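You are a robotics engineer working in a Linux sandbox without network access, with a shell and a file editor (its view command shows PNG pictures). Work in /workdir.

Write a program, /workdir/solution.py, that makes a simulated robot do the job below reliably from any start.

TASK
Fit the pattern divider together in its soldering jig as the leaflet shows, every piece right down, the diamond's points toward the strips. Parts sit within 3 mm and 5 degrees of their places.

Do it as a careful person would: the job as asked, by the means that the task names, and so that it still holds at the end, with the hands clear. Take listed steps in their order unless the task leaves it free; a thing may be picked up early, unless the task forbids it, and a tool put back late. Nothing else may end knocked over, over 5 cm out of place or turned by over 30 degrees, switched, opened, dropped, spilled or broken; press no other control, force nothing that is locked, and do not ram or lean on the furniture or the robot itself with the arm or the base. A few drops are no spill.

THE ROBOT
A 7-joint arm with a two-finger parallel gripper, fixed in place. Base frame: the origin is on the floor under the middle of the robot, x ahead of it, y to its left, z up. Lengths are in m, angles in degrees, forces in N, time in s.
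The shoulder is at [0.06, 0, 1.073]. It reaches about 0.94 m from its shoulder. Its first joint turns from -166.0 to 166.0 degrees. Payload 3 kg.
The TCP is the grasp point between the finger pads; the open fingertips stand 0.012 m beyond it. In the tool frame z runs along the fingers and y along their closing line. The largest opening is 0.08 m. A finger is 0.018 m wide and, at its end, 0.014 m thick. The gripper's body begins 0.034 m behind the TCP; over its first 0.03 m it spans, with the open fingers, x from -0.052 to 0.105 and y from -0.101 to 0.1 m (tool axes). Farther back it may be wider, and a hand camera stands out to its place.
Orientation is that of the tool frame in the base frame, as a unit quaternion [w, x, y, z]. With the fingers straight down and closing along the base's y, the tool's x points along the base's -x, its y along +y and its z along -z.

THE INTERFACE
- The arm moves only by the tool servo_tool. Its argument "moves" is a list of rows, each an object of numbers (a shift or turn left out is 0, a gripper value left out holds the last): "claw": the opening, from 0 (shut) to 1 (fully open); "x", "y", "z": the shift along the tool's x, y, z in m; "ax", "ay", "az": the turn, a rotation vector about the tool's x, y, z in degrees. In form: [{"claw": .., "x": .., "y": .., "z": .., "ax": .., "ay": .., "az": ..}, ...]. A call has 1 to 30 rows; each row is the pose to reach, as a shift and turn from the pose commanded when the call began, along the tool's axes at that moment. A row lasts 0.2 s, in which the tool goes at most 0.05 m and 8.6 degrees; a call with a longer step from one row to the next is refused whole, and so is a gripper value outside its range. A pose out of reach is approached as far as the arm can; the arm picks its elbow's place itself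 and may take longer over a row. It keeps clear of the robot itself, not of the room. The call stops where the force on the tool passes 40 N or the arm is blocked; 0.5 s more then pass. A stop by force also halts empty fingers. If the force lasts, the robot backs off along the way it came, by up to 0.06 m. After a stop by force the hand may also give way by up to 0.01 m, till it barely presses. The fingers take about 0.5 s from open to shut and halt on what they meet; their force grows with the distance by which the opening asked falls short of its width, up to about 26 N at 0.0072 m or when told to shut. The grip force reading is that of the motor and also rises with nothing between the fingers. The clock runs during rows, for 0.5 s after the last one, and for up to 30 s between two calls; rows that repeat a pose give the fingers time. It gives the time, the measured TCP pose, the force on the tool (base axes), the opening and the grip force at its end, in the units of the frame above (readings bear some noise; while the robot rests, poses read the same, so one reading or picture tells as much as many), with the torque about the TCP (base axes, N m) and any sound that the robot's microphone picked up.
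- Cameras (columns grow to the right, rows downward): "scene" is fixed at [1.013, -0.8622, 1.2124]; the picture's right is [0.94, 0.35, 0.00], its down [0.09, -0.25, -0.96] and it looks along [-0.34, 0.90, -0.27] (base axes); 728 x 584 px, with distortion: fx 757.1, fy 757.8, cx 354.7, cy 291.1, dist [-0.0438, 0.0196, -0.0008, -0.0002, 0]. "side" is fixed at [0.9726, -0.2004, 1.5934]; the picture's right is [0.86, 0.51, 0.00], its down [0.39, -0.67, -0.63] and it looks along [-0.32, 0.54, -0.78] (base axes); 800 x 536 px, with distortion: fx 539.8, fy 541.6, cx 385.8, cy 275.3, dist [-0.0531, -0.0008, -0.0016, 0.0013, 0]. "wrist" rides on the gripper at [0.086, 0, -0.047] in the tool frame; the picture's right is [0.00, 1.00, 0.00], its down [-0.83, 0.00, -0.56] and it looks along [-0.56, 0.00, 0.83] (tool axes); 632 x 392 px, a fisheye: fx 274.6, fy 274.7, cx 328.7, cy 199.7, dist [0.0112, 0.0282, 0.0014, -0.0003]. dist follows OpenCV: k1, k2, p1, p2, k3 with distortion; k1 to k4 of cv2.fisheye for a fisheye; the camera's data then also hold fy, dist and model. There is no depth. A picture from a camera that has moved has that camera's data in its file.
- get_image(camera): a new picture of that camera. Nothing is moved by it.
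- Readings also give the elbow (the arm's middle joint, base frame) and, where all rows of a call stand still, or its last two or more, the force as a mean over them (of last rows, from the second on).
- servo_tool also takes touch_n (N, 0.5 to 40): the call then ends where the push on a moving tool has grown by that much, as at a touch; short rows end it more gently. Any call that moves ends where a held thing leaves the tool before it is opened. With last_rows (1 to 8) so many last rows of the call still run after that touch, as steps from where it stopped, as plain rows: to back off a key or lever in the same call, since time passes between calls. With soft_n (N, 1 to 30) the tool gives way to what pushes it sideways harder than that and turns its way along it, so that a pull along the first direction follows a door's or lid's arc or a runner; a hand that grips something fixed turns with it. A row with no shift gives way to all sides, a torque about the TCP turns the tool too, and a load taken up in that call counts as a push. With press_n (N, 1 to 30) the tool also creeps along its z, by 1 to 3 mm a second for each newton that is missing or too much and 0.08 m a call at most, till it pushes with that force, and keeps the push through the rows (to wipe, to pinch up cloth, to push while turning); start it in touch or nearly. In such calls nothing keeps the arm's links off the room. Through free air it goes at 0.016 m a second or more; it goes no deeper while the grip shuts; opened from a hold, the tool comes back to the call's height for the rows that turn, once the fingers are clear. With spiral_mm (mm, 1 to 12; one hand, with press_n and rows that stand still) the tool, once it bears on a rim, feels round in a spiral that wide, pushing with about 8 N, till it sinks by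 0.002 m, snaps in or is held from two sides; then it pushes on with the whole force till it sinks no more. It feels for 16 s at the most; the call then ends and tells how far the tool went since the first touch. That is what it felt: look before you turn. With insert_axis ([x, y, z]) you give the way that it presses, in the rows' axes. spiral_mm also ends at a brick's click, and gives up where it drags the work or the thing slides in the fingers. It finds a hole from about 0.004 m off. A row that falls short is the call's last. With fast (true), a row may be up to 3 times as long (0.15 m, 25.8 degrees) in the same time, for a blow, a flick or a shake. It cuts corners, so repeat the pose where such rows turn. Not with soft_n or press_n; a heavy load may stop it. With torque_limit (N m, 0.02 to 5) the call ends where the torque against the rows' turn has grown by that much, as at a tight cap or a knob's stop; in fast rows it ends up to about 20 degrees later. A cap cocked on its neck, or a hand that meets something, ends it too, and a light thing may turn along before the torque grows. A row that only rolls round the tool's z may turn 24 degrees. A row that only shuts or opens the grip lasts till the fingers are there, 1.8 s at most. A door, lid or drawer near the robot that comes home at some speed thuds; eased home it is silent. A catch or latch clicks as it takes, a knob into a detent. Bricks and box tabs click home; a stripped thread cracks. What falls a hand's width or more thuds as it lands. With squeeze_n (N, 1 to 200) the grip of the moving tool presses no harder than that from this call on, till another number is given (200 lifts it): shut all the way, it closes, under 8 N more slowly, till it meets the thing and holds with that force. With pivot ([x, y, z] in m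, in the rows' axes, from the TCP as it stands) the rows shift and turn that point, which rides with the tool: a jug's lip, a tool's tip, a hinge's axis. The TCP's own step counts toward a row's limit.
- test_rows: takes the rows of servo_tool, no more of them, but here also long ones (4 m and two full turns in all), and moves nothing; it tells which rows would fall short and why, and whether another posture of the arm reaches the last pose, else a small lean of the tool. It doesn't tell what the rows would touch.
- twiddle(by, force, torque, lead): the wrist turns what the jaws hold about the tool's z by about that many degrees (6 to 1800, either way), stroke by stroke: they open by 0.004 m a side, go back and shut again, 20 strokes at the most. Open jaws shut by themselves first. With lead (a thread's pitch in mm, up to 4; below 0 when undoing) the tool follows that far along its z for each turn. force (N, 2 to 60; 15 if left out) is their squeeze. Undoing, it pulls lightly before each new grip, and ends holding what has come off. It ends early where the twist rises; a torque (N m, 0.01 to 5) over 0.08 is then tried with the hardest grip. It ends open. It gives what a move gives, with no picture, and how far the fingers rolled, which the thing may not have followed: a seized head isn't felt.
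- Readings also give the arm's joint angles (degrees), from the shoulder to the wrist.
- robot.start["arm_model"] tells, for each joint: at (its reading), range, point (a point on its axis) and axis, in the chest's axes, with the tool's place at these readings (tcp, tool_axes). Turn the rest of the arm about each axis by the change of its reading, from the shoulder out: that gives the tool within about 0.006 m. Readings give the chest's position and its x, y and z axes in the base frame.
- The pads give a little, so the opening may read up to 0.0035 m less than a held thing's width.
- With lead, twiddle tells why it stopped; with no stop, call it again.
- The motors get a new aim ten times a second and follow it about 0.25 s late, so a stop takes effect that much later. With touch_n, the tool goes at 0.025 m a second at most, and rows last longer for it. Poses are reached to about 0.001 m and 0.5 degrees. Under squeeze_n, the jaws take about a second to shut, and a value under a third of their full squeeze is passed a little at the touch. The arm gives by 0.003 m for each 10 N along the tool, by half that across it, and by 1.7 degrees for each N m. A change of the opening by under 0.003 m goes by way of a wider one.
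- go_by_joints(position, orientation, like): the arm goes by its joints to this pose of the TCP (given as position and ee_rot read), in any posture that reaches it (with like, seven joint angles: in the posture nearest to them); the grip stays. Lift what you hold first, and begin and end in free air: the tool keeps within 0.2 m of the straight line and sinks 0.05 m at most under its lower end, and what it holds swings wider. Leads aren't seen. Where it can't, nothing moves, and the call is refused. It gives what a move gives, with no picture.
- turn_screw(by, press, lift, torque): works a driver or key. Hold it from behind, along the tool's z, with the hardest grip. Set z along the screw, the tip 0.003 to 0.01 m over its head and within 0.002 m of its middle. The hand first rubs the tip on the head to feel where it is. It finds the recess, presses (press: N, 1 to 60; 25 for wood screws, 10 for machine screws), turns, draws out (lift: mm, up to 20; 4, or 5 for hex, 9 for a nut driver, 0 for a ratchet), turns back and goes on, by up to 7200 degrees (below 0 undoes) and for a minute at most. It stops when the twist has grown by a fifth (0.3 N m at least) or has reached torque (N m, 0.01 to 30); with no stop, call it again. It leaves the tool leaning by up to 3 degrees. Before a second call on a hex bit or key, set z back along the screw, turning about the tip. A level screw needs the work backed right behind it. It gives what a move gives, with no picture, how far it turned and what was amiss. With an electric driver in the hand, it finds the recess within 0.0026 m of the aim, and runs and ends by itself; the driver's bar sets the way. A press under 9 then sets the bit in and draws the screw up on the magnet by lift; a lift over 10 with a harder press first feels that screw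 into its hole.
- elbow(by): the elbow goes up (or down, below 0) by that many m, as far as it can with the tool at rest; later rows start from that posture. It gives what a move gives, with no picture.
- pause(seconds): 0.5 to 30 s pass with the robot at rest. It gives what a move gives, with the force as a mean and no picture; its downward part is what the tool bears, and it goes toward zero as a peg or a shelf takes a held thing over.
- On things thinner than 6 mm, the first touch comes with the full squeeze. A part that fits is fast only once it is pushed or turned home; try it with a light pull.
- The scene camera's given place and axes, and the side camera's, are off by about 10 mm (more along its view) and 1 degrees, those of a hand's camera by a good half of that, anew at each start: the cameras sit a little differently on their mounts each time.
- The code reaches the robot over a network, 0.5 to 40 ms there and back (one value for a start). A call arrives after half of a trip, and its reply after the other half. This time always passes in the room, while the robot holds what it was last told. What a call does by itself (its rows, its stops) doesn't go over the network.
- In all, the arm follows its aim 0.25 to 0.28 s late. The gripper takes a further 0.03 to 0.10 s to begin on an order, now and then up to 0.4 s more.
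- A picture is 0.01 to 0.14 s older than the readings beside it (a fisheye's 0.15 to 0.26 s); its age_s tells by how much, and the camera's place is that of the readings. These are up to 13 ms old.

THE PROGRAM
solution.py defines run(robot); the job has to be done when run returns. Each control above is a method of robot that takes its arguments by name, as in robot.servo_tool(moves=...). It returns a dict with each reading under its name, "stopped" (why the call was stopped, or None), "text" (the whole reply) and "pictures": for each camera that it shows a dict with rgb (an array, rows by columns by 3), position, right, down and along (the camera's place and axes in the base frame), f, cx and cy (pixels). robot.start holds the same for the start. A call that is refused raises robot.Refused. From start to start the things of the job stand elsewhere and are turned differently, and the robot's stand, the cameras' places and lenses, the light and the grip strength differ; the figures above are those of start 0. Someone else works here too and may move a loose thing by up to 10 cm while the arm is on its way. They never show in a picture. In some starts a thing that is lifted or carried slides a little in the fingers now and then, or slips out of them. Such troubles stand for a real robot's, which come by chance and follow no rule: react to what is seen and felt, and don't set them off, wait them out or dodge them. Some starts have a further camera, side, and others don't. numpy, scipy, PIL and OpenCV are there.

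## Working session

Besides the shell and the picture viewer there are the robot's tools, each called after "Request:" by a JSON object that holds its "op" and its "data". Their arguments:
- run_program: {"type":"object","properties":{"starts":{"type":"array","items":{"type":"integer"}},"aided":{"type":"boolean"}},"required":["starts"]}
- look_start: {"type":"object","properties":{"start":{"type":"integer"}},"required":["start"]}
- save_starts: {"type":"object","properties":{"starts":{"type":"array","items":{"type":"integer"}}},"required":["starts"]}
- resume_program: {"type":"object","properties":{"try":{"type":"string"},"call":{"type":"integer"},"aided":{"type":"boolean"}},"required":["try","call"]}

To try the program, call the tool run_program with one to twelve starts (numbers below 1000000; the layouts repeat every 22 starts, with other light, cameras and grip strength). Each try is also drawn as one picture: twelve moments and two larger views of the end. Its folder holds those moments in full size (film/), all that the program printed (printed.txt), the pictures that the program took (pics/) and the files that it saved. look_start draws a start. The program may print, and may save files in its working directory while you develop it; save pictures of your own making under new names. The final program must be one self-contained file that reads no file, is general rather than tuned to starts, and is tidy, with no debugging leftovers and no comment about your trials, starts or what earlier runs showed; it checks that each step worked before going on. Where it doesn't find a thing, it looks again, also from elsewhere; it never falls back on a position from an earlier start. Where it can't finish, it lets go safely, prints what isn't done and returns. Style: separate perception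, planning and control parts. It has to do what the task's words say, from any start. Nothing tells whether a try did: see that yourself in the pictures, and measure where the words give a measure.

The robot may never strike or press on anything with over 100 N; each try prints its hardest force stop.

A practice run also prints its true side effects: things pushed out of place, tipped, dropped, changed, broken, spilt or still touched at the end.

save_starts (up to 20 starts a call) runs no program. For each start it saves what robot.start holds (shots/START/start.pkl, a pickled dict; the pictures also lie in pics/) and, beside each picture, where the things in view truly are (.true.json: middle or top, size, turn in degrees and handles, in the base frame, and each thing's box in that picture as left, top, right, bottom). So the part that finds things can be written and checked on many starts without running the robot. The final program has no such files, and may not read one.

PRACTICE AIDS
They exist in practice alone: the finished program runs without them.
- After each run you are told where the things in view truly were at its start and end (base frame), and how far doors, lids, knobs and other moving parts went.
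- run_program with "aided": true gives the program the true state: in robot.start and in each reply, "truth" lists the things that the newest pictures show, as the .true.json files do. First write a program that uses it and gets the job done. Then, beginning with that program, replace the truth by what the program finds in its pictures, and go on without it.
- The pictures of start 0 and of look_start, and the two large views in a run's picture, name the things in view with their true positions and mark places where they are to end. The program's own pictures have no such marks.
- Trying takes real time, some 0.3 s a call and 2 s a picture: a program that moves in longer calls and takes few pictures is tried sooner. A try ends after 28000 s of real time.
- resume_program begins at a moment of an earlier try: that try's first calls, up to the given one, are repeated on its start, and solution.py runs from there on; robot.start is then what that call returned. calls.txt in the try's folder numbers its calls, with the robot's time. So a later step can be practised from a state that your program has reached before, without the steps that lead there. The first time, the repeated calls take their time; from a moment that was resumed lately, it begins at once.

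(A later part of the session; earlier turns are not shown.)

Request:
{"op": "run_program", "data": {"starts": [1,2,4,5,6,7,8,11], "aided": true}}

```text
start 1: the program ran to its end; ended at 684 s after 649 calls; force stops 0; side effects: none; picture: runs/010_start1/film.png
truly, at the start (base frame, m): soldering jig middle [0.573, 0.389, 0.765], turned -45.0 degrees; long brass strip middle [0.477, 0.647, 0.762], turned -45.0 degrees; tinned cross strip middle [0.718, 0.315, 0.762], turned 45.0 degrees; copper ring middle [0.221, 0.536, 0.762], turned 180.0 degrees; long brass strip middle [0.448, 0.617, 0.762], turned -45.0 degrees; tinned cross strip middle [0.747, 0.285, 0.762], turned 45.0 degrees; copper ring middle [0.322, 0.533, 0.762], turned 128.0 degrees; long brass strip middle [0.418, 0.588, 0.762], turned -45.0 degrees; tinned cross strip middle [0.777, 0.255, 0.762], turned 45.0 degrees; copper ring middle [0.351, 0.35, 0.759], turned 47.0 degrees; long brass strip middle [0.388, 0.558, 0.762], turned -45.0 degrees; tinned cross strip middle [0.807, 0.226, 0.762], turned 45.0 degrees; copper ring middle [0.535, 0.167, 0.759], turned 107.0 degrees; copper diamond middle [0.692, 0.083, 0.762], turned 140.0 degrees; bridge handle middle [0.819, 0.157, 0.78], turned -45.0 degrees
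truly, at the end (base frame, m): soldering jig middle [0.573, 0.389, 0.765], turned -45.0 degrees; long brass strip middle [0.626, 0.441, 0.782], turned -45.0 degrees; tinned cross strip middle [0.519, 0.442, 0.782], turned 45.0 degrees; copper ring middle [0.572, 0.32, 0.782], turned 135.0 degrees; long brass strip middle [0.59, 0.406, 0.782], turned -45.0 degrees; tinned cross strip middle [0.555, 0.406, 0.782], turned 45.0 degrees; copper ring middle [0.644, 0.388, 0.782], turned 90.0 degrees; long brass strip middle [0.555, 0.371, 0.782], turned -45.0 degrees; tinned cross strip middle [0.59, 0.371, 0.782], turned 44.0 degrees; copper ring middle [0.502, 0.389, 0.782], turned 75.0 degrees; long brass strip middle [0.519, 0.336, 0.782], turned -45.0 degrees; tinned cross strip middle [0.8, 0.231, 0.761], turned 45.0 degrees; copper ring middle [0.572, 0.459, 0.782], turned 131.0 degrees; copper diamond middle [0.705, 0.123, 0.765], turned 133.0 degrees; bridge handle middle [0.572, 0.389, 0.817], turned -45.0 degrees; divider board middle [0.566, 0.382, 0.75], turned -45.0 degrees

start 2: the program ran to its end; ended at 704 s after 678 calls; force stops 0; side effects: none; picture: runs/010_start2/film.png
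truly, at the start (base frame, m): soldering jig middle [0.608, 0.354, 0.765], turned -45.0 degrees; long brass strip middle [0.513, 0.612, 0.762], turned -45.0 degrees; tinned cross strip middle [0.753, 0.279, 0.762], turned 45.0 degrees; copper ring middle [0.273, 0.42, 0.758], turned -110.0 degrees; long brass strip middle [0.483, 0.582, 0.762], turned -45.0 degrees; tinned cross strip middle [0.783, 0.25, 0.762], turned 45.0 degrees; copper ring middle [0.393, 0.478, 0.762], turned -134.0 degrees; long brass strip middle [0.453, 0.552, 0.762], turned -45.0 degrees; tinned cross strip middle [0.812, 0.22, 0.762], turned 45.0 degrees; copper ring middle [0.399, 0.383, 0.762], turned -135.0 degrees; long brass strip middle [0.424, 0.523, 0.762], turned -45.0 degrees; tinned cross strip middle [0.842, 0.19, 0.762], turned 45.0 degrees; copper ring middle [0.535, 0.21, 0.762], turned 45.0 degrees; copper diamond middle [0.636, 0.057, 0.758], turned -103.0 degrees; bridge handle middle [0.767, 0.027, 0.776], turned -52.0 degrees
truly, at the end (base frame, m): soldering jig middle [0.608, 0.354, 0.765], turned -45.0 degrees; long brass strip middle [0.661, 0.407, 0.782], turned -45.0 degrees; tinned cross strip middle [0.555, 0.406, 0.782], turned 45.0 degrees; copper ring middle [0.538, 0.353, 0.782], turned -91.0 degrees; long brass strip middle [0.626, 0.372, 0.782], turned -45.0 degrees; tinned cross strip middle [0.591, 0.372, 0.782], turned 45.0 degrees; copper ring middle [0.491, 0.438, 0.762], turned -145.0 degrees; long brass strip middle [0.59, 0.336, 0.782], turned -45.0 degrees; tinned cross strip middle [0.626, 0.336, 0.782], turned 45.0 degrees; copper ring middle [0.608, 0.425, 0.782], turned -135.0 degrees; long brass strip middle [0.555, 0.301, 0.782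], turned -45.0 degrees; tinned cross strip middle [0.661, 0.301, 0.782], turned 45.0 degrees; copper ring middle [0.608, 0.283, 0.782], turned 46.0 degrees; copper diamond middle [0.607, 0.354, 0.782], turned -92.0 degrees; bridge handle middle [0.608, 0.354, 0.817], turned -45.0 degrees; divider board middle [0.601, 0.346, 0.75], turned -45.0 degrees

start 4: the program ran to its end; ended at 691 s after 665 calls; force stops 0; side effects: none; picture: runs/010_start4/film.png
truly, at the start (base frame, m): soldering jig middle [0.638, 0.371, 0.765], turned -47.0 degrees; long brass strip middle [0.513, 0.612, 0.762], turned -45.0 degrees; tinned cross strip middle [0.753, 0.279, 0.762], turned 45.0 degrees; copper ring middle [0.247, 0.505, 0.762], turned -26.0 degrees; long brass strip middle [0.483, 0.582, 0.762], turned -45.0 degrees; tinned cross strip middle [0.783, 0.25, 0.762], turned 45.0 degrees; copper ring middle [0.298, 0.397, 0.758], turned 120.0 degrees; long brass strip middle [0.453, 0.552, 0.762], turned -45.0 degrees; tinned cross strip middle [0.812, 0.22, 0.762], turned 45.0 degrees; copper ring middle [0.399, 0.29, 0.757], turned 119.0 degrees; long brass strip middle [0.424, 0.523, 0.762], turned -45.0 degrees; tinned cross strip middle [0.842, 0.19, 0.762], turned 45.0 degrees; copper ring middle [0.577, 0.185, 0.762], turned 92.0 degrees; copper diamond middle [0.68, 0.114, 0.762], turned -147.0 degrees; bridge handle middle [0.879, 0.122, 0.78], turned -29.0 degrees; divider board middle [0.601, 0.346, 0.75], turned -45.0 degrees
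truly, at the end (base frame, m): soldering jig middle [0.638, 0.371, 0.765], turned -47.0 degrees; long brass strip middle [0.693, 0.422, 0.782], turned -47.0 degrees; tinned cross strip middle [0.586, 0.426, 0.782], turned 43.0 degrees; copper ring middle [0.636, 0.3, 0.782], turned -62.0 degrees; long brass strip middle [0.656, 0.388, 0.782], turned -47.0 degrees; tinned cross strip middle [0.621, 0.389, 0.782], turned 43.0 degrees; copper ring middle [0.641, 0.442, 0.782], turned 148.0 degrees; long brass strip middle [0.62, 0.354, 0.782], turned -47.0 degrees; tinned cross strip middle [0.656, 0.352, 0.782], turned 43.0 degrees; copper ring middle [0.567, 0.374, 0.782], turned 148.0 degrees; long brass strip middle [0.583, 0.32, 0.782], turned -47.0 degrees; tinned cross strip middle [0.69, 0.317, 0.782], turned 43.0 degrees; copper ring middle [0.709, 0.369, 0.782], turned 103.0 degrees; copper diamond middle [0.638, 0.371, 0.782], turned -92.0 degrees; bridge handle middle [0.638, 0.371, 0.817], turned -47.0 degrees; divider board middle [0.601, 0.346, 0.75], turned -45.0 degrees

start 5: the program ran to its end; ended at 644 s after 634 calls; force stops 0; side effects: none; picture: runs/010_start5/film.png
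truly, at the start (base frame, m): soldering jig middle [0.608, 0.424, 0.765], turned -45.0 degrees; long brass strip middle [0.513, 0.682, 0.762], turned -45.0 degrees; tinned cross strip middle [0.753, 0.35, 0.762], turned 45.0 degrees; copper ring middle [0.223, 0.571, 0.758], turned -102.0 degrees; long brass strip middle [0.483, 0.653, 0.762], turned -45.0 degrees; tinned cross strip middle [0.783, 0.32, 0.762], turned 45.0 degrees; copper ring middle [0.335, 0.529, 0.762], turned -112.0 degrees; long brass strip middle [0.453, 0.623, 0.762], turned -45.0 degrees; tinned cross strip middle [0.812, 0.291, 0.762], turned 45.0 degrees; copper ring middle [0.353, 0.417, 0.758], turned 108.0 degrees; long brass strip middle [0.424, 0.593, 0.762], turned -45.0 degrees; tinned cross strip middle [0.842, 0.261, 0.762], turned 45.0 degrees; copper ring middle [0.625, 0.185, 0.762], turned 75.0 degrees; copper diamond middle [0.722, 0.193, 0.762], turned -106.0 degrees; bridge handle middle [0.811, 0.104, 0.776], turned -19.0 degrees; divider board middle [0.601, 0.417, 0.75], turned -45.0 degrees
truly, at the end (base frame, m): soldering jig middle [0.608, 0.424, 0.765], turned -45.0 degrees; long brass strip middle [0.661, 0.477, 0.782], turned -45.0 degrees; tinned cross strip middle [0.555, 0.477, 0.782], turned 45.0 degrees; copper ring middle [0.608, 0.495, 0.782], turned -167.0 degrees; long brass strip middle [0.626, 0.442, 0.782], turned -45.0 degrees; tinned cross strip middle [0.591, 0.442, 0.782], turned 45.0 degrees; copper ring middle [0.68, 0.424, 0.782], turned -135.0 degrees; long brass strip middle [0.59, 0.407, 0.782], turned -45.0 degrees; tinned cross strip middle [0.626, 0.406, 0.782], turned 45.0 degrees; copper ring middle [0.537, 0.425, 0.782], turned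 134.0 degrees; long brass strip middle [0.555, 0.371, 0.782], turned -45.0 degrees; tinned cross strip middle [0.844, 0.263, 0.761], turned 33.0 degrees; copper ring middle [0.625, 0.185, 0.762], turned 75.0 degrees; copper diamond middle [0.608, 0.425, 0.782], turned -90.0 degrees; bridge handle middle [0.609, 0.424, 0.817], turned -45.0 degrees; divider board middle [0.601, 0.417, 0.75], turned -45.0 degrees

start 6: the program ran to its end; ended at 649 s after 620 calls; force stops 0; side effects: none; picture: runs/010_start6/film.png
truly, at the start (base frame, m): soldering jig middle [0.602, 0.448, 0.765], turned 39.0 degrees; long brass strip middle [0.477, 0.718, 0.762], turned -45.0 degrees; tinned cross strip middle [0.718, 0.385, 0.762], turned 45.0 degrees; copper ring middle [0.247, 0.628, 0.762], turned 74.0 degrees; long brass strip middle [0.448, 0.688, 0.762], turned -45.0 degrees; tinned cross strip middle [0.747, 0.356, 0.762], turned 45.0 degrees; copper ring middle [0.355, 0.571, 0.762], turned 153.0 degrees; long brass strip middle [0.418, 0.658, 0.762], turned -45.0 degrees; tinned cross strip middle [0.777, 0.326, 0.762], turned 45.0 degrees; copper ring middle [0.338, 0.431, 0.758], turned -54.0 degrees; long brass strip middle [0.388, 0.629, 0.762], turned -45.0 degrees; tinned cross strip middle [0.807, 0.296, 0.762], turned 45.0 degrees; copper ring middle [0.579, 0.193, 0.759], turned 110.0 degrees; copper diamond middle [0.695, 0.248, 0.762], turned -129.0 degrees; bridge handle middle [0.819, 0.228, 0.78], turned -45.0 degrees; divider board middle [0.566, 0.453, 0.75], turned -45.0 degrees
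truly, at the end (base frame, m): soldering jig middle [0.602, 0.448, 0.765], turned 39.0 degrees; long brass strip middle [0.555, 0.506, 0.782], turned -141.0 degrees; tinned cross strip middle [0.543, 0.4, 0.782], turned 129.0 degrees; copper ring middle [0.611, 0.519, 0.782], turned 39.0 degrees; long brass strip middle [0.586, 0.467, 0.782], turned -141.0 degrees; tinned cross strip middle [0.583, 0.432, 0.782], turned 129.0 degrees; copper ring middle [0.672, 0.44, 0.782], turned 129.0 degrees; long brass strip middle [0.617, 0.428, 0.782], turned -141.0 degrees; tinned cross strip middle [0.621, 0.463, 0.782], turned 129.0 degrees; copper ring middle [0.593, 0.377, 0.782], turned -36.0 degrees; long brass strip middle [0.649, 0.389, 0.782], turned -141.0 degrees; tinned cross strip middle [0.807, 0.296, 0.762], turned 45.0 degrees; copper ring middle [0.532, 0.455, 0.782], turned 129.0 degrees; copper diamond middle [0.602, 0.448, 0.782], turned -6.0 degrees; bridge handle middle [0.602, 0.448, 0.817], turned 39.0 degrees; divider board middle [0.566, 0.453, 0.75], turned -45.0 degrees

start 7: the program ran to its end; ended at 711 s after 677 calls; force stops 0; side effects: none; picture: runs/010_start7/film.png
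truly, at the start (base frame, m): soldering jig middle [0.573, 0.389, 0.765], turned -45.0 degrees; long brass strip middle [0.477, 0.647, 0.762], turned -45.0 degrees; tinned cross strip middle [0.718, 0.315, 0.762], turned 45.0 degrees; copper ring middle [0.199, 0.613, 0.753], turned -106.0 degrees; long brass strip middle [0.448, 0.617, 0.762], turned -45.0 degrees; tinned cross strip middle [0.747, 0.285, 0.762], turned 45.0 degrees; copper ring middle [0.235, 0.5, 0.762], turned -35.0 degrees; long brass strip middle [0.418, 0.588, 0.762], turned -45.0 degrees; tinned cross strip middle [0.777, 0.255, 0.762], turned 45.0 degrees; copper ring middle [0.29, 0.4, 0.757], turned -110.0 degrees; long brass strip middle [0.388, 0.558, 0.762], turned -45.0 degrees; tinned cross strip middle [0.807, 0.226, 0.762], turned 45.0 degrees; copper ring middle [0.544, 0.153, 0.758], turned 131.0 degrees; copper diamond middle [0.596, 0.105, 0.759], turned -9.0 degrees; bridge handle middle [0.738, 0.057, 0.776], turned -25.0 degrees
truly, at the end (base frame, m): soldering jig middle [0.573, 0.389, 0.765], turned -45.0 degrees; long brass strip middle [0.626, 0.442, 0.782], turned -45.0 degrees; tinned cross strip middle [0.52, 0.442, 0.782], turned 46.0 degrees; copper ring middle [0.644, 0.388, 0.782], turned -150.0 degrees; long brass strip middle [0.59, 0.407, 0.782], turned -45.0 degrees; tinned cross strip middle [0.591, 0.371, 0.782], turned 45.0 degrees; copper ring middle [0.572, 0.462, 0.782], turned -60.0 degrees; long brass strip middle [0.555, 0.371, 0.782], turned -45.0 degrees; tinned cross strip middle [0.626, 0.336, 0.782], turned 45.0 degrees; copper ring middle [0.505, 0.387, 0.782], turned -73.0 degrees; long brass strip middle [0.52, 0.336, 0.782], turned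 -45.0 degrees; tinned cross strip middle [0.807, 0.226, 0.762], turned 45.0 degrees; copper ring middle [0.573, 0.319, 0.782], turned 150.0 degrees; copper diamond middle [0.573, 0.39, 0.782], turned 1.0 degrees; bridge handle middle [0.574, 0.388, 0.817], turned -45.0 degrees; divider board middle [0.566, 0.382, 0.75], turned -45.0 degrees

start 8: the program ran to its end; ended at 683 s after 650 calls; force stops 0; side effects: none; picture: runs/010_start8/film.png
truly, at the start (base frame, m): soldering jig middle [0.581, 0.353, 0.765], turned 37.0 degrees; long brass strip middle [0.513, 0.612, 0.762], turned -45.0 degrees; tinned cross strip middle [0.753, 0.279, 0.762], turned 45.0 degrees; copper ring middle [0.25, 0.499, 0.762], turned -170.0 degrees; long brass strip middle [0.483, 0.582, 0.762], turned -45.0 degrees; tinned cross strip middle [0.783, 0.25, 0.762], turned 45.0 degrees; copper ring middle [0.381, 0.465, 0.762], turned -150.0 degrees; long brass strip middle [0.453, 0.552, 0.762], turned -45.0 degrees; tinned cross strip middle [0.812, 0.22, 0.762], turned 45.0 degrees; copper ring middle [0.343, 0.353, 0.758], turned 26.0 degrees; long brass strip middle [0.424, 0.523, 0.762], turned -45.0 degrees; tinned cross strip middle [0.842, 0.19, 0.762], turned 45.0 degrees; copper ring middle [0.653, 0.103, 0.762], turned 151.0 degrees; copper diamond middle [0.7, 0.052, 0.762], turned 31.0 degrees; bridge handle middle [0.885, 0.148, 0.78], turned -28.0 degrees; divider board middle [0.601, 0.346, 0.75], turned -45.0 degrees
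truly, at the end (base frame, m): soldering jig middle [0.581, 0.353, 0.765], turned 37.0 degrees; long brass strip middle [0.536, 0.413, 0.782], turned -143.0 degrees; tinned cross strip middle [0.522, 0.308, 0.782], turned 127.0 degrees; copper ring middle [0.511, 0.362, 0.782], turned 157.0 degrees; long brass strip middle [0.566, 0.373, 0.782], turned -143.0 degrees; tinned cross strip middle [0.561, 0.338, 0.782], turned 127.0 degrees; copper ring middle [0.651, 0.344, 0.782], turned -172.0 degrees; long brass strip middle [0.596, 0.333, 0.782], turned -143.0 degrees; tinned cross strip middle [0.601, 0.368, 0.782], turned 127.0 degrees; copper ring middle [0.572, 0.283, 0.782], turned 37.0 degrees; long brass strip middle [0.627, 0.293, 0.782], turned -143.0 degrees; tinned cross strip middle [0.641, 0.398, 0.782], turned 127.0 degrees; copper ring middle [0.591, 0.424, 0.782], turned 172.0 degrees; copper diamond middle [0.581, 0.353, 0.782], turned 82.0 degrees; bridge handle middle [0.581, 0.353, 0.817], turned 37.0 degrees; divider board middle [0.601, 0.346, 0.75], turned -45.0 degrees

start 11: the program ran to its end; ended at 682 s after 651 calls; force stops 0; side effects: none; picture: runs/010_start11/film.png
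truly, at the start (base frame, m): soldering jig middle [0.643, 0.318, 0.765], turned -45.0 degrees; long brass strip middle [0.548, 0.576, 0.762], turned -45.0 degrees; tinned cross strip middle [0.788, 0.244, 0.762], turned 45.0 degrees; copper ring middle [0.291, 0.47, 0.762], turned -84.0 degrees; long brass strip middle [0.518, 0.547, 0.762], turned -45.0 degrees; tinned cross strip middle [0.818, 0.214, 0.762], turned 45.0 degrees; copper ring middle [0.342, 0.362, 0.759], turned 100.0 degrees; long brass strip middle [0.489, 0.517, 0.762], turned -45.0 degrees; tinned cross strip middle [0.848, 0.185, 0.762], turned 45.0 degrees; copper ring middle [0.467, 0.262, 0.762], turned 40.0 degrees; long brass strip middle [0.459, 0.487, 0.762], turned -45.0 degrees; tinned cross strip middle [0.878, 0.155, 0.762], turned 45.0 degrees; copper ring middle [0.606, 0.127, 0.762], turned -27.0 degrees; copper diamond middle [0.719, -0.015, 0.759], turned -153.0 degrees; bridge handle middle [0.904, 0.001, 0.776], turned -132.0 degrees; divider board middle [0.636, 0.311, 0.75], turned -45.0 degrees
truly, at the end (base frame, m): soldering jig middle [0.643, 0.318, 0.765], turned -45.0 degrees; long brass strip middle [0.696, 0.371, 0.782], turned -45.0 degrees; tinned cross strip middle [0.59, 0.371, 0.782], turned 45.0 degrees; copper ring middle [0.642, 0.247, 0.782], turned -120.0 degrees; long brass strip middle [0.661, 0.336, 0.782], turned -45.0 degrees; tinned cross strip middle [0.625, 0.336, 0.782], turned 45.0 degrees; copper ring middle [0.574, 0.318, 0.782], turned 118.0 degrees; long brass strip middle [0.625, 0.3, 0.782], turned -45.0 degrees; tinned cross strip middle [0.661, 0.301, 0.782], turned 45.0 degrees; copper ring middle [0.643, 0.39, 0.782], turned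 44.0 degrees; long brass strip middle [0.59, 0.265, 0.782], turned -45.0 degrees; tinned cross strip middle [0.696, 0.265, 0.782], turned 45.0 degrees; copper ring middle [0.714, 0.318, 0.782], turned -16.0 degrees; copper diamond middle [0.643, 0.319, 0.782], turned -90.0 degrees; bridge handle middle [0.644, 0.318, 0.817], turned -45.0 degrees; divider board middle [0.636, 0.311, 0.75], turned -45.0 degrees
```

```bash
cd /workdir; for i in 1 2 4 5 6 7 8 11; do echo "--- $i"; grep -E "MOVED|LOST|OFF|no grasp|none loose|carry s|lift s|lift None s|pre s|insert [1-9]" runs/010_start$i/log.txt | sed -e "s/'size.*'yaw'/yaw/" -e 's/, .foot.*//' | cut -c1-150; done
```

```text
--- 1
91 insert 1 True [-0.3 -0.5 -0.4] [-0.  -0.1  0.1] [0.  0.5 0.4] [-0.03, -0.03, 0.05]
267 OFF [-1.2 -0.1 -0.3]
353 lift None stopped in row 2: the held thing left the tool; the commanded pose is now the measured one
360 LOST {'name': 'tinned cross strip', 'centre': [0.59, 0.371, 0.782], yaw: 45.0, 'tilt': 0
366 MOVED {'name': 'tinned cross strip', 'centre': [0.8, 0.231, 0.761], yaw: 45.0, 'tilt': 90
500 insert 1 False [-0.8  1.3 11.8] [ 0.4 -0.   0.2] [ 0.3 -0.7 -0.6] [-0.01, 0.02, 0.0]
587 LOST {'name': 'copper diamond', 'centre': [0.705, 0.123, 0.765], yaw: 133.0, 'tilt': 90
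593 MOVED {'name': 'copper diamond', 'centre': [0.705, 0.123, 0.765], yaw: 133.0, 'tilt': 90
631 insert 1 True [0.3 0.2 5.2] [-0.1  0.2  0. ] [ 1.3  0.7 -1.6] [0.07, -0.03, 0.02]
635 insert 2 True [ 1.3 -1.2  4.9] [-0.1 -0.1  0. ] [0.2 0.5 0.4] [-0.05, 0.05, 0.0]
639 insert 3 True [-1.2 -0.2 -0.9] [ 0.3 -0.5 -0.1] [ 0.5 -0.1  0.3] [0.05, -0.02, -0.02]
--- 2
43 insert 1 True [0.2 0.  9.9] [ 0.3 -0.1 -0. ] [-0.1 -0.4  0.9] [0.0, 0.04, 0.02]
47 insert 2 True [ 0.7  0.1 10.2] [ 0.2 -0.2 -0. ] [-0.2  0.  -0.7] [0.03, 0.04, 0.05]
51 insert 3 True [-0.5 -1.   4.1] [ 0.2 -0.2 -0. ] [ 2.1 -0.3 -2.2] [0.01, 0.0, 0.05]
100 insert 1 True [-0.2  0.3 14.3] [-0.1  0.  -0. ] [-0.5  0.7  2. ] [-0.1, -0.06, -0.01]
104 insert 2 True [ 0.5  0.1 14.5] [ 0.1 -0.   0.3] [-3.4  0.6  1.5] [-0.01, 0.07, -0.16]
108 insert 3 True [-0.4 -0.8 14.4] [0.  0.1 0.1] [-0.1  0.3  2.2] [0.01, 0.0, -0.02]
112 insert 4 True [-0.4  1.1 14.4] [0.  0.1 0.1] [-2.5 -0.4  0.6] [-0.12, -0.02, -0.03]
116 insert 5 True [-0.1 -0.9 14.4] [ 0.1 -0.4 -0.1] [-0.5  0.3  1.3] [-0.01, 0.03, 0.05]
120 insert 6 True [ 0.9  0.3 14.2] [-0.4  0.  -0. ] [-2.  -3.3  2.4] [-0.07, 0.11, 0.06]
124 insert 7 True [-0.7 -0.2 14.5] [0.3 0.  0.1] [ 2.5  2.2 -0.3] [0.06, -0.07, 0.02]
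128 insert 8 True [ 0.6 -0.2 14.3] [-0.3  0.2 -0. ] [-2.5  2.1  0.1] [-0.07, -0.05, -0.05]
132 insert 9 True [-0.6  0.7 14.5] [-0.  -0.1 -0. ] [ 0.1 -1.   0.8] [0.01, 0.04, 0.0]
577 carry stopped in row 8: the held thing left the tool; the commanded pose is now the measured one
579 LOST {'name': 'copper ring', 'centre': [0.608, 0.425, 0.782], yaw: -135.0, 'tilt': 0
584 MOVED {'name': 'copper ring', 'centre': [0.491, 0.438, 0.762], yaw: -145.0, 'tilt': 0
613 OFF [0.3 1.3 0.7]
623 insert 1 False [ 1.1 -0.3 11.7] [ 0.2 -0.3  0. ] [-0.3  0.4 -0.1] [-0.01, 0.0, -0.03]
661 OFF [-0.4 -0.2  1.2]
--- 4
43 insert 1 True [0.2 0.3 9.4] [0.  0.6 0.3] [ 0.9 -1.1 -0.5] [0.04, 0.02, 0.04]
47 insert 2 True [ 1.2 -0.6 11. ] [ 0.3 -0.1 -0. ] [-0.3  0.1 -0.2] [0.0, 0.05, 0.05]
51 insert 3 True [-0.7 -0.5  4.7] [-0.2 -0.2  0.5] [ 1.7  1.3 -1.7] [0.03, 0.0, 0.07]
145 insert 1 True [-0.8  0.5  9.2] [0.3 0.4 0.2] [-0.8  0.1  0.3] [0.02, 0.05, 0.03]
149 insert 2 True [ 1.9  1.1 11.4] [ 0.4  0.1 -0.1] [-0.1 -1.  -1. ] [0.0, 0.02, -0.03]
153 insert 3 True [-0.6  0.5  0.1] [-0.2  0.2  0.1] [-0.8 -0.4  0.9] [-0.01, -0.01, 0.11]
--- 5
43 insert 1 True [-0.3  0.   0.2] [-0. -0. -0.] [0.3 0.1 0.4] [0.07, 0.03, -0.06]
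358 LOST {'name': 'tinned cross strip', 'centre': [0.626, 0.406, 0.782], yaw: 45.0, 'tilt': 0
438 OFF [ 0.  -0.9  0.8]
482 LOST {'name': 'copper ring', 'centre': [0.536, 0.425, 0.782], yaw: 134.0, 'tilt': 0
488 MOVED {'name': 'copper ring', 'centre': [0.408, 0.489, 0.762], yaw: -116.0, 'tilt': 0
528 insert 1 True [ 1.4 -0.3 25.5] [0.3 0.2 0.3] [-0.7 -0.1  0. ] [0.0, 0.0, 0.0]
531 insert 2 False [ 1.1 -0.4 10.4] [-0.   0.3  0.3] [-0.1  0.6 -0.8] [-0.02, 0.0, 0.01]
624 insert 1 True [ 0.9  0.4 -0.1] [-0.1 -0.   0. ] [ 0.2  0.2 -0.6] [0.05, -0.05, 0.04]
--- 6
89 insert 1 True [0.1 0.1 9.2] [ 0.3 -0.1 -0.4] [-0.1 -0.2 -0.6] [-0.03, 0.0, 0.0]
93 insert 2 True [ 0.7 -0.4  9.7] [ 0.  -0.5  0.2] [ 0.2  0.2 -1.2] [0.0, -0.02, -0.04]
97 insert 3 True [-0.9 -0.1  1.3] [-0.4  0.1  0.2] [ 0.  -1.9 -1. ] [-0.04, -0.05, 0.0]
321 OFF [0.9 0.4 0.9]
343 no grasp {'name': 'tinned cross strip', 'centre': [0.807, 0.296, 0.762], yaw: 45.0, 'tilt': 0
515 OFF [-1.2  0.4 -0.8]
--- 7
44 insert 1 True [-0.1 -0.1 10.4] [-0.1  0.   0.2] [ 0.   0.8 -0.7] [-0.03, -0.05, -0.02]
48 insert 2 True [ 1.5  0.  11.3] [-0.2  0.4  0.3] [-1.1 -0.3 -1.1] [-0.05, 0.02, 0.03]
51 insert 3 True [-0.8 -1.  10. ] [ 0.1 -0.  -0.2] [-0.3  0.2  0. ] [-0.02, -0.03, -0.06]
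55 insert 4 True [ 0.6  0.8 11.5] [-0.   0.5  0.3] [-1.8 -0.9  0.7] [0.08, 0.09, 0.1]
59 insert 5 True [-0.7  0.1  8. ] [-0.6 -0.2 -0.3] [ 0.2  0.  -1. ] [-0.01, -0.02, 0.03]
62 insert 6 True [ 0.5  0.9 11.3] [-0.1  0.3  0.4] [-1.4 -1.4  0.3] [-0.01, 0.07, 0.13]
66 insert 7 True [-0.4 -1.2  9. ] [-0.2 -0.2 -0.3] [ 0.3  0.5 -0.4] [0.02, -0.01, -0.08]
70 insert 8 True [ 1.8 -1.4 10.7] [-0.   0.5 -0.1] [-0.4  0.3 -0.6] [-0.01, -0.06, -0.01]
74 insert 9 True [-0.7  0.7  7.8] [-0.3 -0.1 -0. ] [ 0.2 -0.3 -1.5] [0.0, 0.03, 0.09]
161 OFF [-0.8 -0.8 14.1]
294 lift None stopped in row 1: the held thing left the tool; the commanded pose is now the measured one
301 LOST {'name': 'tinned cross strip', 'centre': [0.52, 0.442, 0.782], yaw: 45.0, 'tilt': 0
336 OFF [-1.  -0.4 -0.6]
441 insert 1 True [ 0.1 -0.3 22.8] [ 0.1 -0.3  0. ] [ 0.6 -0.3 -0.1] [0.0, 0.06, -0.05]
444 insert 2 False [ 1.  -0.2 11.4] [-0.  0.  0.] [2.1 1.4 0.9] [0.05, -0.02, 0.02]
617 OFF [ 0.1 -0.3 -1.3]
--- 8
305 OFF [ 0.4 -0.1  2.6]
399 OFF [-0.   0.5  2.8]
410 insert 1 False [ 0.4  0.6 10.3] [ 0.2  0.1 -0. ] [-0.4  0.6  0.1] [-0.03, 0.01, 0.03]
448 OFF [-1.3 -0.1 -0.5]
502 insert 1 True [ 0.1 -0.9 22.2] [-0.   0.3 -0. ] [-0.8 -0.5 -0.3] [0.02, 0.01, 0.01]
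506 insert 2 True [ 1.2  0.5 23.4] [-0.   0.3 -0.1] [-0.4 -0.1  0.2] [0.02, -0.02, 0.0]
508 insert 3 False [-0.8 -0.7 11.5] [ 0.  -0.3 -0. ] [-0.1 -0.4 -1.6] [-0.01, -0.02, 0.0]
--- 11
123 OFF [ 1.5 -0.   0. ]
181 insert 1 True [ 0.2 -0.1  3.2] [ 0.1 -0.1  0.1] [ 2.4  0.9 -1.8] [0.01, -0.03, -0.03]
491 OFF [1.4 0.1 0.7]
538 OFF [ 1.2 -0.   0.1]
585 OFF [-0.9 -0.4  1.3]
630 OFF [1.3 0.6 0.1]
641 insert 1 True [ 0.7  0.1 -0.6] [-0.  -0.1 -0. ] [-1.2 -0.4 -0.2] [-0.04, 0.06, 0.0]
```

```bash
cd /workdir && sh_() { awk -v a=$2 -v b=$3 '$1>=a && $1<=b' runs/010_start$1/log.txt | sed -e "s/'size.*'yaw'/yaw/" -e 's/, .foot.*//' | grep -vE " (pre|at) "| cut -c1-150; echo; }; sh_ 1 335 360; sh_ 1 565 587; sh_ 2 555 579; sh_ 5 335 358; sh_ 5 462 482; sh_ 7 140 175; sh_ 7 278 301; sh_ 8 285 318; sh_ 8 380 400; sh_ 2 75 140
```

```text
335 == cross strip [0.807, 0.226, 0.762] 0 cost 4.93 hold [ 0.  0. 13.] pitch 0 roll 6 spare 30 j7 -27 -14
349 grip 0.0014 23.7 [-1.8  1.9  0.3] [0.05, 0.05, 0.03]
351   inhand grip [-0.2 -0.3 13.3] tilt 5 yaw 45.0 w 0.0014 [-1.9  2.6  0.2] [0.05, 0.06, 0.07] None
353 lift None stopped in row 2: the held thing left the tool; the commanded pose is now the measured one
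355   inhand lift [-1.1 11.9 50.1] tilt 90 yaw 45.0 w 0.0002 [ 0.1 -0.1 -0.1] [0.0, 0.0, -0.04] None
358 carry None
360   inhand hover [ 0.7 46.3 63.8] tilt 0 yaw 45.0 w 0.0002 [ 0.1 -0.1 -0.1] [0.0, -0.02, 0.0] None
360 LOST {'name': 'tinned cross strip', 'centre': [0.59, 0.371, 0.782], yaw: 45.0, 'tilt': 0

576 grip 0.0317 24.4 [-0.3  0.  -0.1] [-0.01, -0.02, 0.0]
578   inhand grip [ 0.   0.5 14.6] tilt 0 yaw 140.0 w 0.0317 [ 0.2 -0.3 -0.1] [0.01, 0.02, 0.01] None
580 lift None None
582   inhand lift [-39.9  16.2 111. ] tilt 90 yaw 133.0 w 0.0 [-0.1 -0.   0.2] [-0.02, 0.01, 0.01] None
585 carry None
587   inhand hover [ 264.8 -134.3   82. ] tilt 90 yaw 133.0 w 0.0 [ 0.  -0.   0.1] [0.03, 0.03, -0.02] None
587 LOST {'name': 'copper diamond', 'centre': [0.705, 0.123, 0.765], yaw: 133.0, 'tilt': 90

555 == ring [0.393, 0.478, 0.762] 0 cost 0.03 hold [ 0.  0. 15.] pitch 0 roll 0.0 spare 216 j7 -36 -30
569 grip 0.044 37.0 [ 0.1 -0.1  0.1] [0.02, 0.01, 0.04]
571   inhand grip [-0.2  0.4 14.2] tilt 0 yaw -134.0 w 0.044 [-0.2 -0.3 -0.2] [-0.01, -0.03, -0.01] None
573 lift None None
575   inhand lift [-0.2 -0.2 14.2] tilt 0 yaw -134.0 w 0.044 [-0.1 -0.2 -0.5] [-0.02, 0.0, 0.0] None
577 carry stopped in row 8: the held thing left the tool; the commanded pose is now the measured one
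579   inhand hover [-35.   47.2 107.4] tilt 0 yaw -135.0 w 0.0001 [-0.2 -0.1  0.1] [0.03, 0.02, -0.02] None
579 LOST {'name': 'copper ring', 'centre': [0.608, 0.425, 0.782], yaw: -135.0, 'tilt': 0

347 grip 0.0015 24.9 [ 0.3 -0.1  0.2] [-0.08, 0.05, -0.01]
349   inhand grip [ 4.1 -0.2 14.5] tilt 0 yaw 45.0 w 0.0015 [ 0.3 -0.1  0.2] [-0.07, 0.05, 0.0] None
351 lift None None
353   inhand lift [ 29.8  -0.2 112.6] tilt 90 yaw 33.0 w 0.0 [-0.3 -0.  -0.1] [-0.02, 0.02, -0.01] None
356 carry None
358   inhand hover [18.9 46.4 62.8] tilt 0 yaw 45.0 w 0.0 [0.  0.1 0.3] [-0.02, 0.03, 0.0] None
358 LOST {'name': 'tinned cross strip', 'centre': [0.626, 0.406, 0.782], yaw: 45.0, 'tilt': 0

471 grip 0.0003 18.8 [ 0.   0.  -0.1] [0.0, 0.02, -0.02]
473   inhand grip [ 50.2 -66.3  15. ] tilt 0 yaw -116.0 w 0.0003 [ 0.1 -0.1 -0. ] [0.01, -0.02, 0.0] None
475 lift None None
477   inhand lift [ 50.5 -67.1 115.5] tilt 0 yaw -116.0 w 0.0003 [-0.2  0.3  0.1] [0.0, -0.03, 0.0] None
480 carry None
482   inhand hover [-24.5  98.4  64.7] tilt 0 yaw 134.0 w 0.0003 [ 0.2 -0.2 -0.1] [0.04, -0.03, 0.0] None
482 LOST {'name': 'copper ring', 'centre': [0.536, 0.425, 0.782], yaw: 134.0, 'tilt': 0

150 grip 0.0019 28.7 [-0.5 -0.5  0.3] [-0.03, -0.04, 0.02]
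152   inhand grip [-0.6 -0.3  5.4] tilt 0 yaw -45.0 w 0.0019 [-1.  -0.5  0.3] [-0.03, 0.02, 0.02] None
154 lift None None
156   inhand lift [-0.3  0.3 20. ] tilt 0 yaw -45.0 w 0.001 [-0.3 -0.  -0.8] [0.0, -0.01, 0.0] None
159 carry None
161   inhand hover [-0.8 -0.8 20.1] tilt 0 yaw -45.0 w 0.001 [-0.1  0.3 -0.8] [0.02, 0.0, -0.03] None
161 OFF [-0.8 -0.8 14.1]
167   inhand low [-1.1 -0.  20. ] tilt 0 yaw -45.0 w 0.001 [-0.  0. -1.] [-0.04, -0.01, 0.02] None
168 insert 0 True [0.3 0.2 0. ] [ 0.  -0.3  0.2] [-0.8 -0.2  0.2] [-0.04, 0.05, -0.01]
170   inhand insert [-0.2 -0.1 20.1] tilt 0 yaw -45.0 w 0.001 [ 0.1  0.  -0.1] [0.04, 0.03, 0.01] None
174   end [0.3 0.3 0. ] 0 -45.0

290 grip 0.0017 29.5 [ 0.4 -0.1  0.2] [-0.02, -0.03, 0.03]
292   inhand grip [ 0.  -0.1  5.1] tilt 0 yaw 45.0 w 0.0017 [ 0.5 -0.3 -0.2] [-0.01, -0.04, -0.02] None
294 lift None stopped in row 1: the held thing left the tool; the commanded pose is now the measured one
296   inhand lift [-0.4  0.6 37.7] tilt 0 yaw 45.0 w 0.0001 [-0.   0.2 -0. ] [0.0, 0.04, -0.02] None
299 carry None
301   inhand hover [ 0.8 51.2 56.6] tilt 0 yaw 45.0 w 0.0001 [ 0.2 -0.1 -0. ] [-0.02, 0.01, 0.01] None
301 LOST {'name': 'tinned cross strip', 'centre': [0.52, 0.442, 0.782], yaw: 45.0, 'tilt': 0

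294 grip 0.0017 27.0 [-1.1  0.7  0.3] [0.03, 0.06, 0.01]
296   inhand grip [ 0.5  0.4 13.5] tilt 3 yaw 45.0 w 0.0017 [-1.4  1.3 -0.2] [0.04, 0.05, 0.03] None
298 lift None None
300   inhand lift [ 0.3  0.2 14.1] tilt 4 yaw 45.0 w 0.0016 [-0.1 -0.1 -0.6] [0.0, 0.04, 0.02] None
303 carry None
305   inhand hover [ 0.4 -0.1 15.6] tilt 0 yaw 127.0 w 0.0015 [-0.1  0.1 -0.6] [-0.01, -0.02, 0.03] None
305 OFF [ 0.4 -0.1  2.6]
311   inhand low [ 0.7  0.3 16.5] tilt 0 yaw 127.0 w 0.0015 [-0.3 -0.1 -0.7] [-0.02, -0.01, 0.0] None
312 insert 0 True [0.5 0.  0.3] [-0.2 -0.2  0. ] [-1.1 -1.3  0.8] [0.1, 0.04, 0.01]
314   inhand insert [ 0.2  0.3 15.9] tilt 0 yaw 127.0 w 0.0015 [-0.2  0.1  0.2] [0.07, 0.04, 0.05] None
318   end [ 0. -0.  0.] 0 127.0

388 grip 0.044 27.2 [-0.3  0.  -0.2] [-0.01, 0.01, -0.01]
390   inhand grip [ 0.1  0.3 15.2] tilt 14 yaw 27.0 w 0.044 [-0.2 -0.2 -0.2] [0.0, 0.02, 0.0] None
392 lift None None
394   inhand lift [-0.2 -0.3 14.9] tilt 14 yaw 26.0 w 0.044 [ 0.2  0.2 -0.3] [0.01, -0.03, 0.03] None
397 carry None
399   inhand hover [-0.   0.5 17.8] tilt 1 yaw 37.0 w 0.044 [ 0.2  0.1 -0.5] [0.03, -0.01, -0.01] None
399 OFF [-0.   0.5  2.8]

80 grip 0.0016 37.3 [ 0.4  0.6 -0. ] [-0.02, -0.05, 0.07]
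82   inhand grip [ 0.5 -0.2  6.2] tilt 0 yaw -45.0 w 0.0016 [0.5 0.6 0. ] [-0.06, -0.08, 0.08] None
84 lift None None
86   inhand lift [1.1 0.2 6.5] tilt 0 yaw -45.0 w 0.0016 [-0.1  0.1 -0.7] [0.0, 0.02, 0.01] None
89 carry None
91   inhand hover [1.2 0.1 6.2] tilt 0 yaw -45.0 w 0.0016 [ 0.   0.1 -0.8] [0.0, 0.02, 0.0] None
95   inhand low [ 0.4 -0.7  5.9] tilt 0 yaw -45.0 w 0.0016 [ 0.2 -0.1 -0.7] [0.02, -0.04, 0.02] None
96 insert 0 True [ 0.7  0.1 10. ] [-0.1 -0.1 -0. ] [ 0.5  0.2 -1. ] [0.01, -0.01, 0.01]
100 insert 1 True [-0.2  0.3 14.3] [-0.1  0.  -0. ] [-0.5  0.7  2. ] [-0.1, -0.06, -0.01]
104 insert 2 True [ 0.5  0.1 14.5] [ 0.1 -0.   0.3] [-3.4  0.6  1.5] [-0.01, 0.07, -0.16]
108 insert 3 True [-0.4 -0.8 14.4] [0.  0.1 0.1] [-0.1  0.3  2.2] [0.01, 0.0, -0.02]
112 insert 4 True [-0.4  1.1 14.4] [0.  0.1 0.1] [-2.5 -0.4  0.6] [-0.12, -0.02, -0.03]
116 insert 5 True [-0.1 -0.9 14.4] [ 0.1 -0.4 -0.1] [-0.5  0.3  1.3] [-0.01, 0.03, 0.05]
120 insert 6 True [ 0.9  0.3 14.2] [-0.4  0.  -0. ] [-2.  -3.3  2.4] [-0.07, 0.11, 0.06]
124 insert 7 True [-0.7 -0.2 14.5] [0.3 0.  0.1] [ 2.5  2.2 -0.3] [0.06, -0.07, 0.02]
128 insert 8 True [ 0.6 -0.2 14.3] [-0.3  0.2 -0. ] [-2.5  2.1  0.1] [-0.07, -0.05, -0.05]
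132 insert 9 True [-0.6  0.7 14.5] [-0.  -0.1 -0. ] [ 0.1 -1.   0.8] [0.01, 0.04, 0.0]
134   inhand insert [ 0.1 -0.1 20.5] tilt 0 yaw -45.0 w 0.001 [-0.3 -0.5  0.3] [0.01, 0.04, 0.01] None
138   end [-0.3 -0.3  0. ] 0 -45.0
```

```bash
cd /workdir
cat meas.py | head -40
```

```text
from ba import *
L=pickle.load(open('runs/005_start0/log.pkl','rb')); P=[r['pictures']['wrist'] for r in L[:19]]; h=np.load('h0.npy')
def view(p,O,U,V,ur,vr,s=8,g=1.0,tick=5):
    O,U,V=map(np.array,(O,U,V))
    im,_=ortho(p,h,O+U*ur[0]/1000+V*vr[0]/1000,U/s/1000,V/s/1000,int((ur[1]-ur[0])*s),int((vr[1]-vr[0])*s))
    im=np.ascontiguousarray((255*(im[...,::-1]/255.)**g).astype('u1'))
    for u in range(-200,200):
        x=int((u-ur[0])*s)
        cv2.line(im,(x,0),(x,10 if u%5==0 else 4),(0,255,0),1)
        if u%10==0: cv2.putText(im,str(u),(x-10,24),0,0.4,(0,255,255),1)
        y=int((u-vr[0])*s)
        cv2.line(im,(0,y),(10 if u%5==0 else 4,y),(0,255,0),1)
        if u%10==0: cv2.putText(im,str(u),(12,y+4),0,0.4,(0,255,255),1)
    return im
def stack(ims):
    w=max(i.shape[1] for i in ims); return np.vstack([np.pad(i,((0,4),(0,w-i.shape[1]),(0,0))) for i in ims])
def ax(y): y=np.radians(y); return np.array([np.cos(y),np.sin(y),0])
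Z=np.array([0,0,1.])
if __name__=='__main__':
    a=view(P[11],np.array([0.459,0.558,0.775])-ax(45)*0.001,ax(135),-Z,(-100,100),(-6,30),g=.7)
    b=view(P[12],np.array([0.788,0.315,0.775])-ax(-45)*0.001,ax(45),-Z,(-100,100),(-6,30))
    c=view(P[7],[0.614,0.395,0.781],ax(46),ax(136),(-105,105),(72,114),g=.5)
    d=view(P[9],[0.614,0.395,0.781],ax(46),ax(136),(-105,105),(72,114),g=.5)
    e=view(P[10],np.array([0.614,0.395,0.781])+ax(136)*0.083,ax(46),-Z,(-105,105),(-8,18),g=.5)
    cv2.imwrite('v/a.png',stack([a,b,c,d,e]))
```

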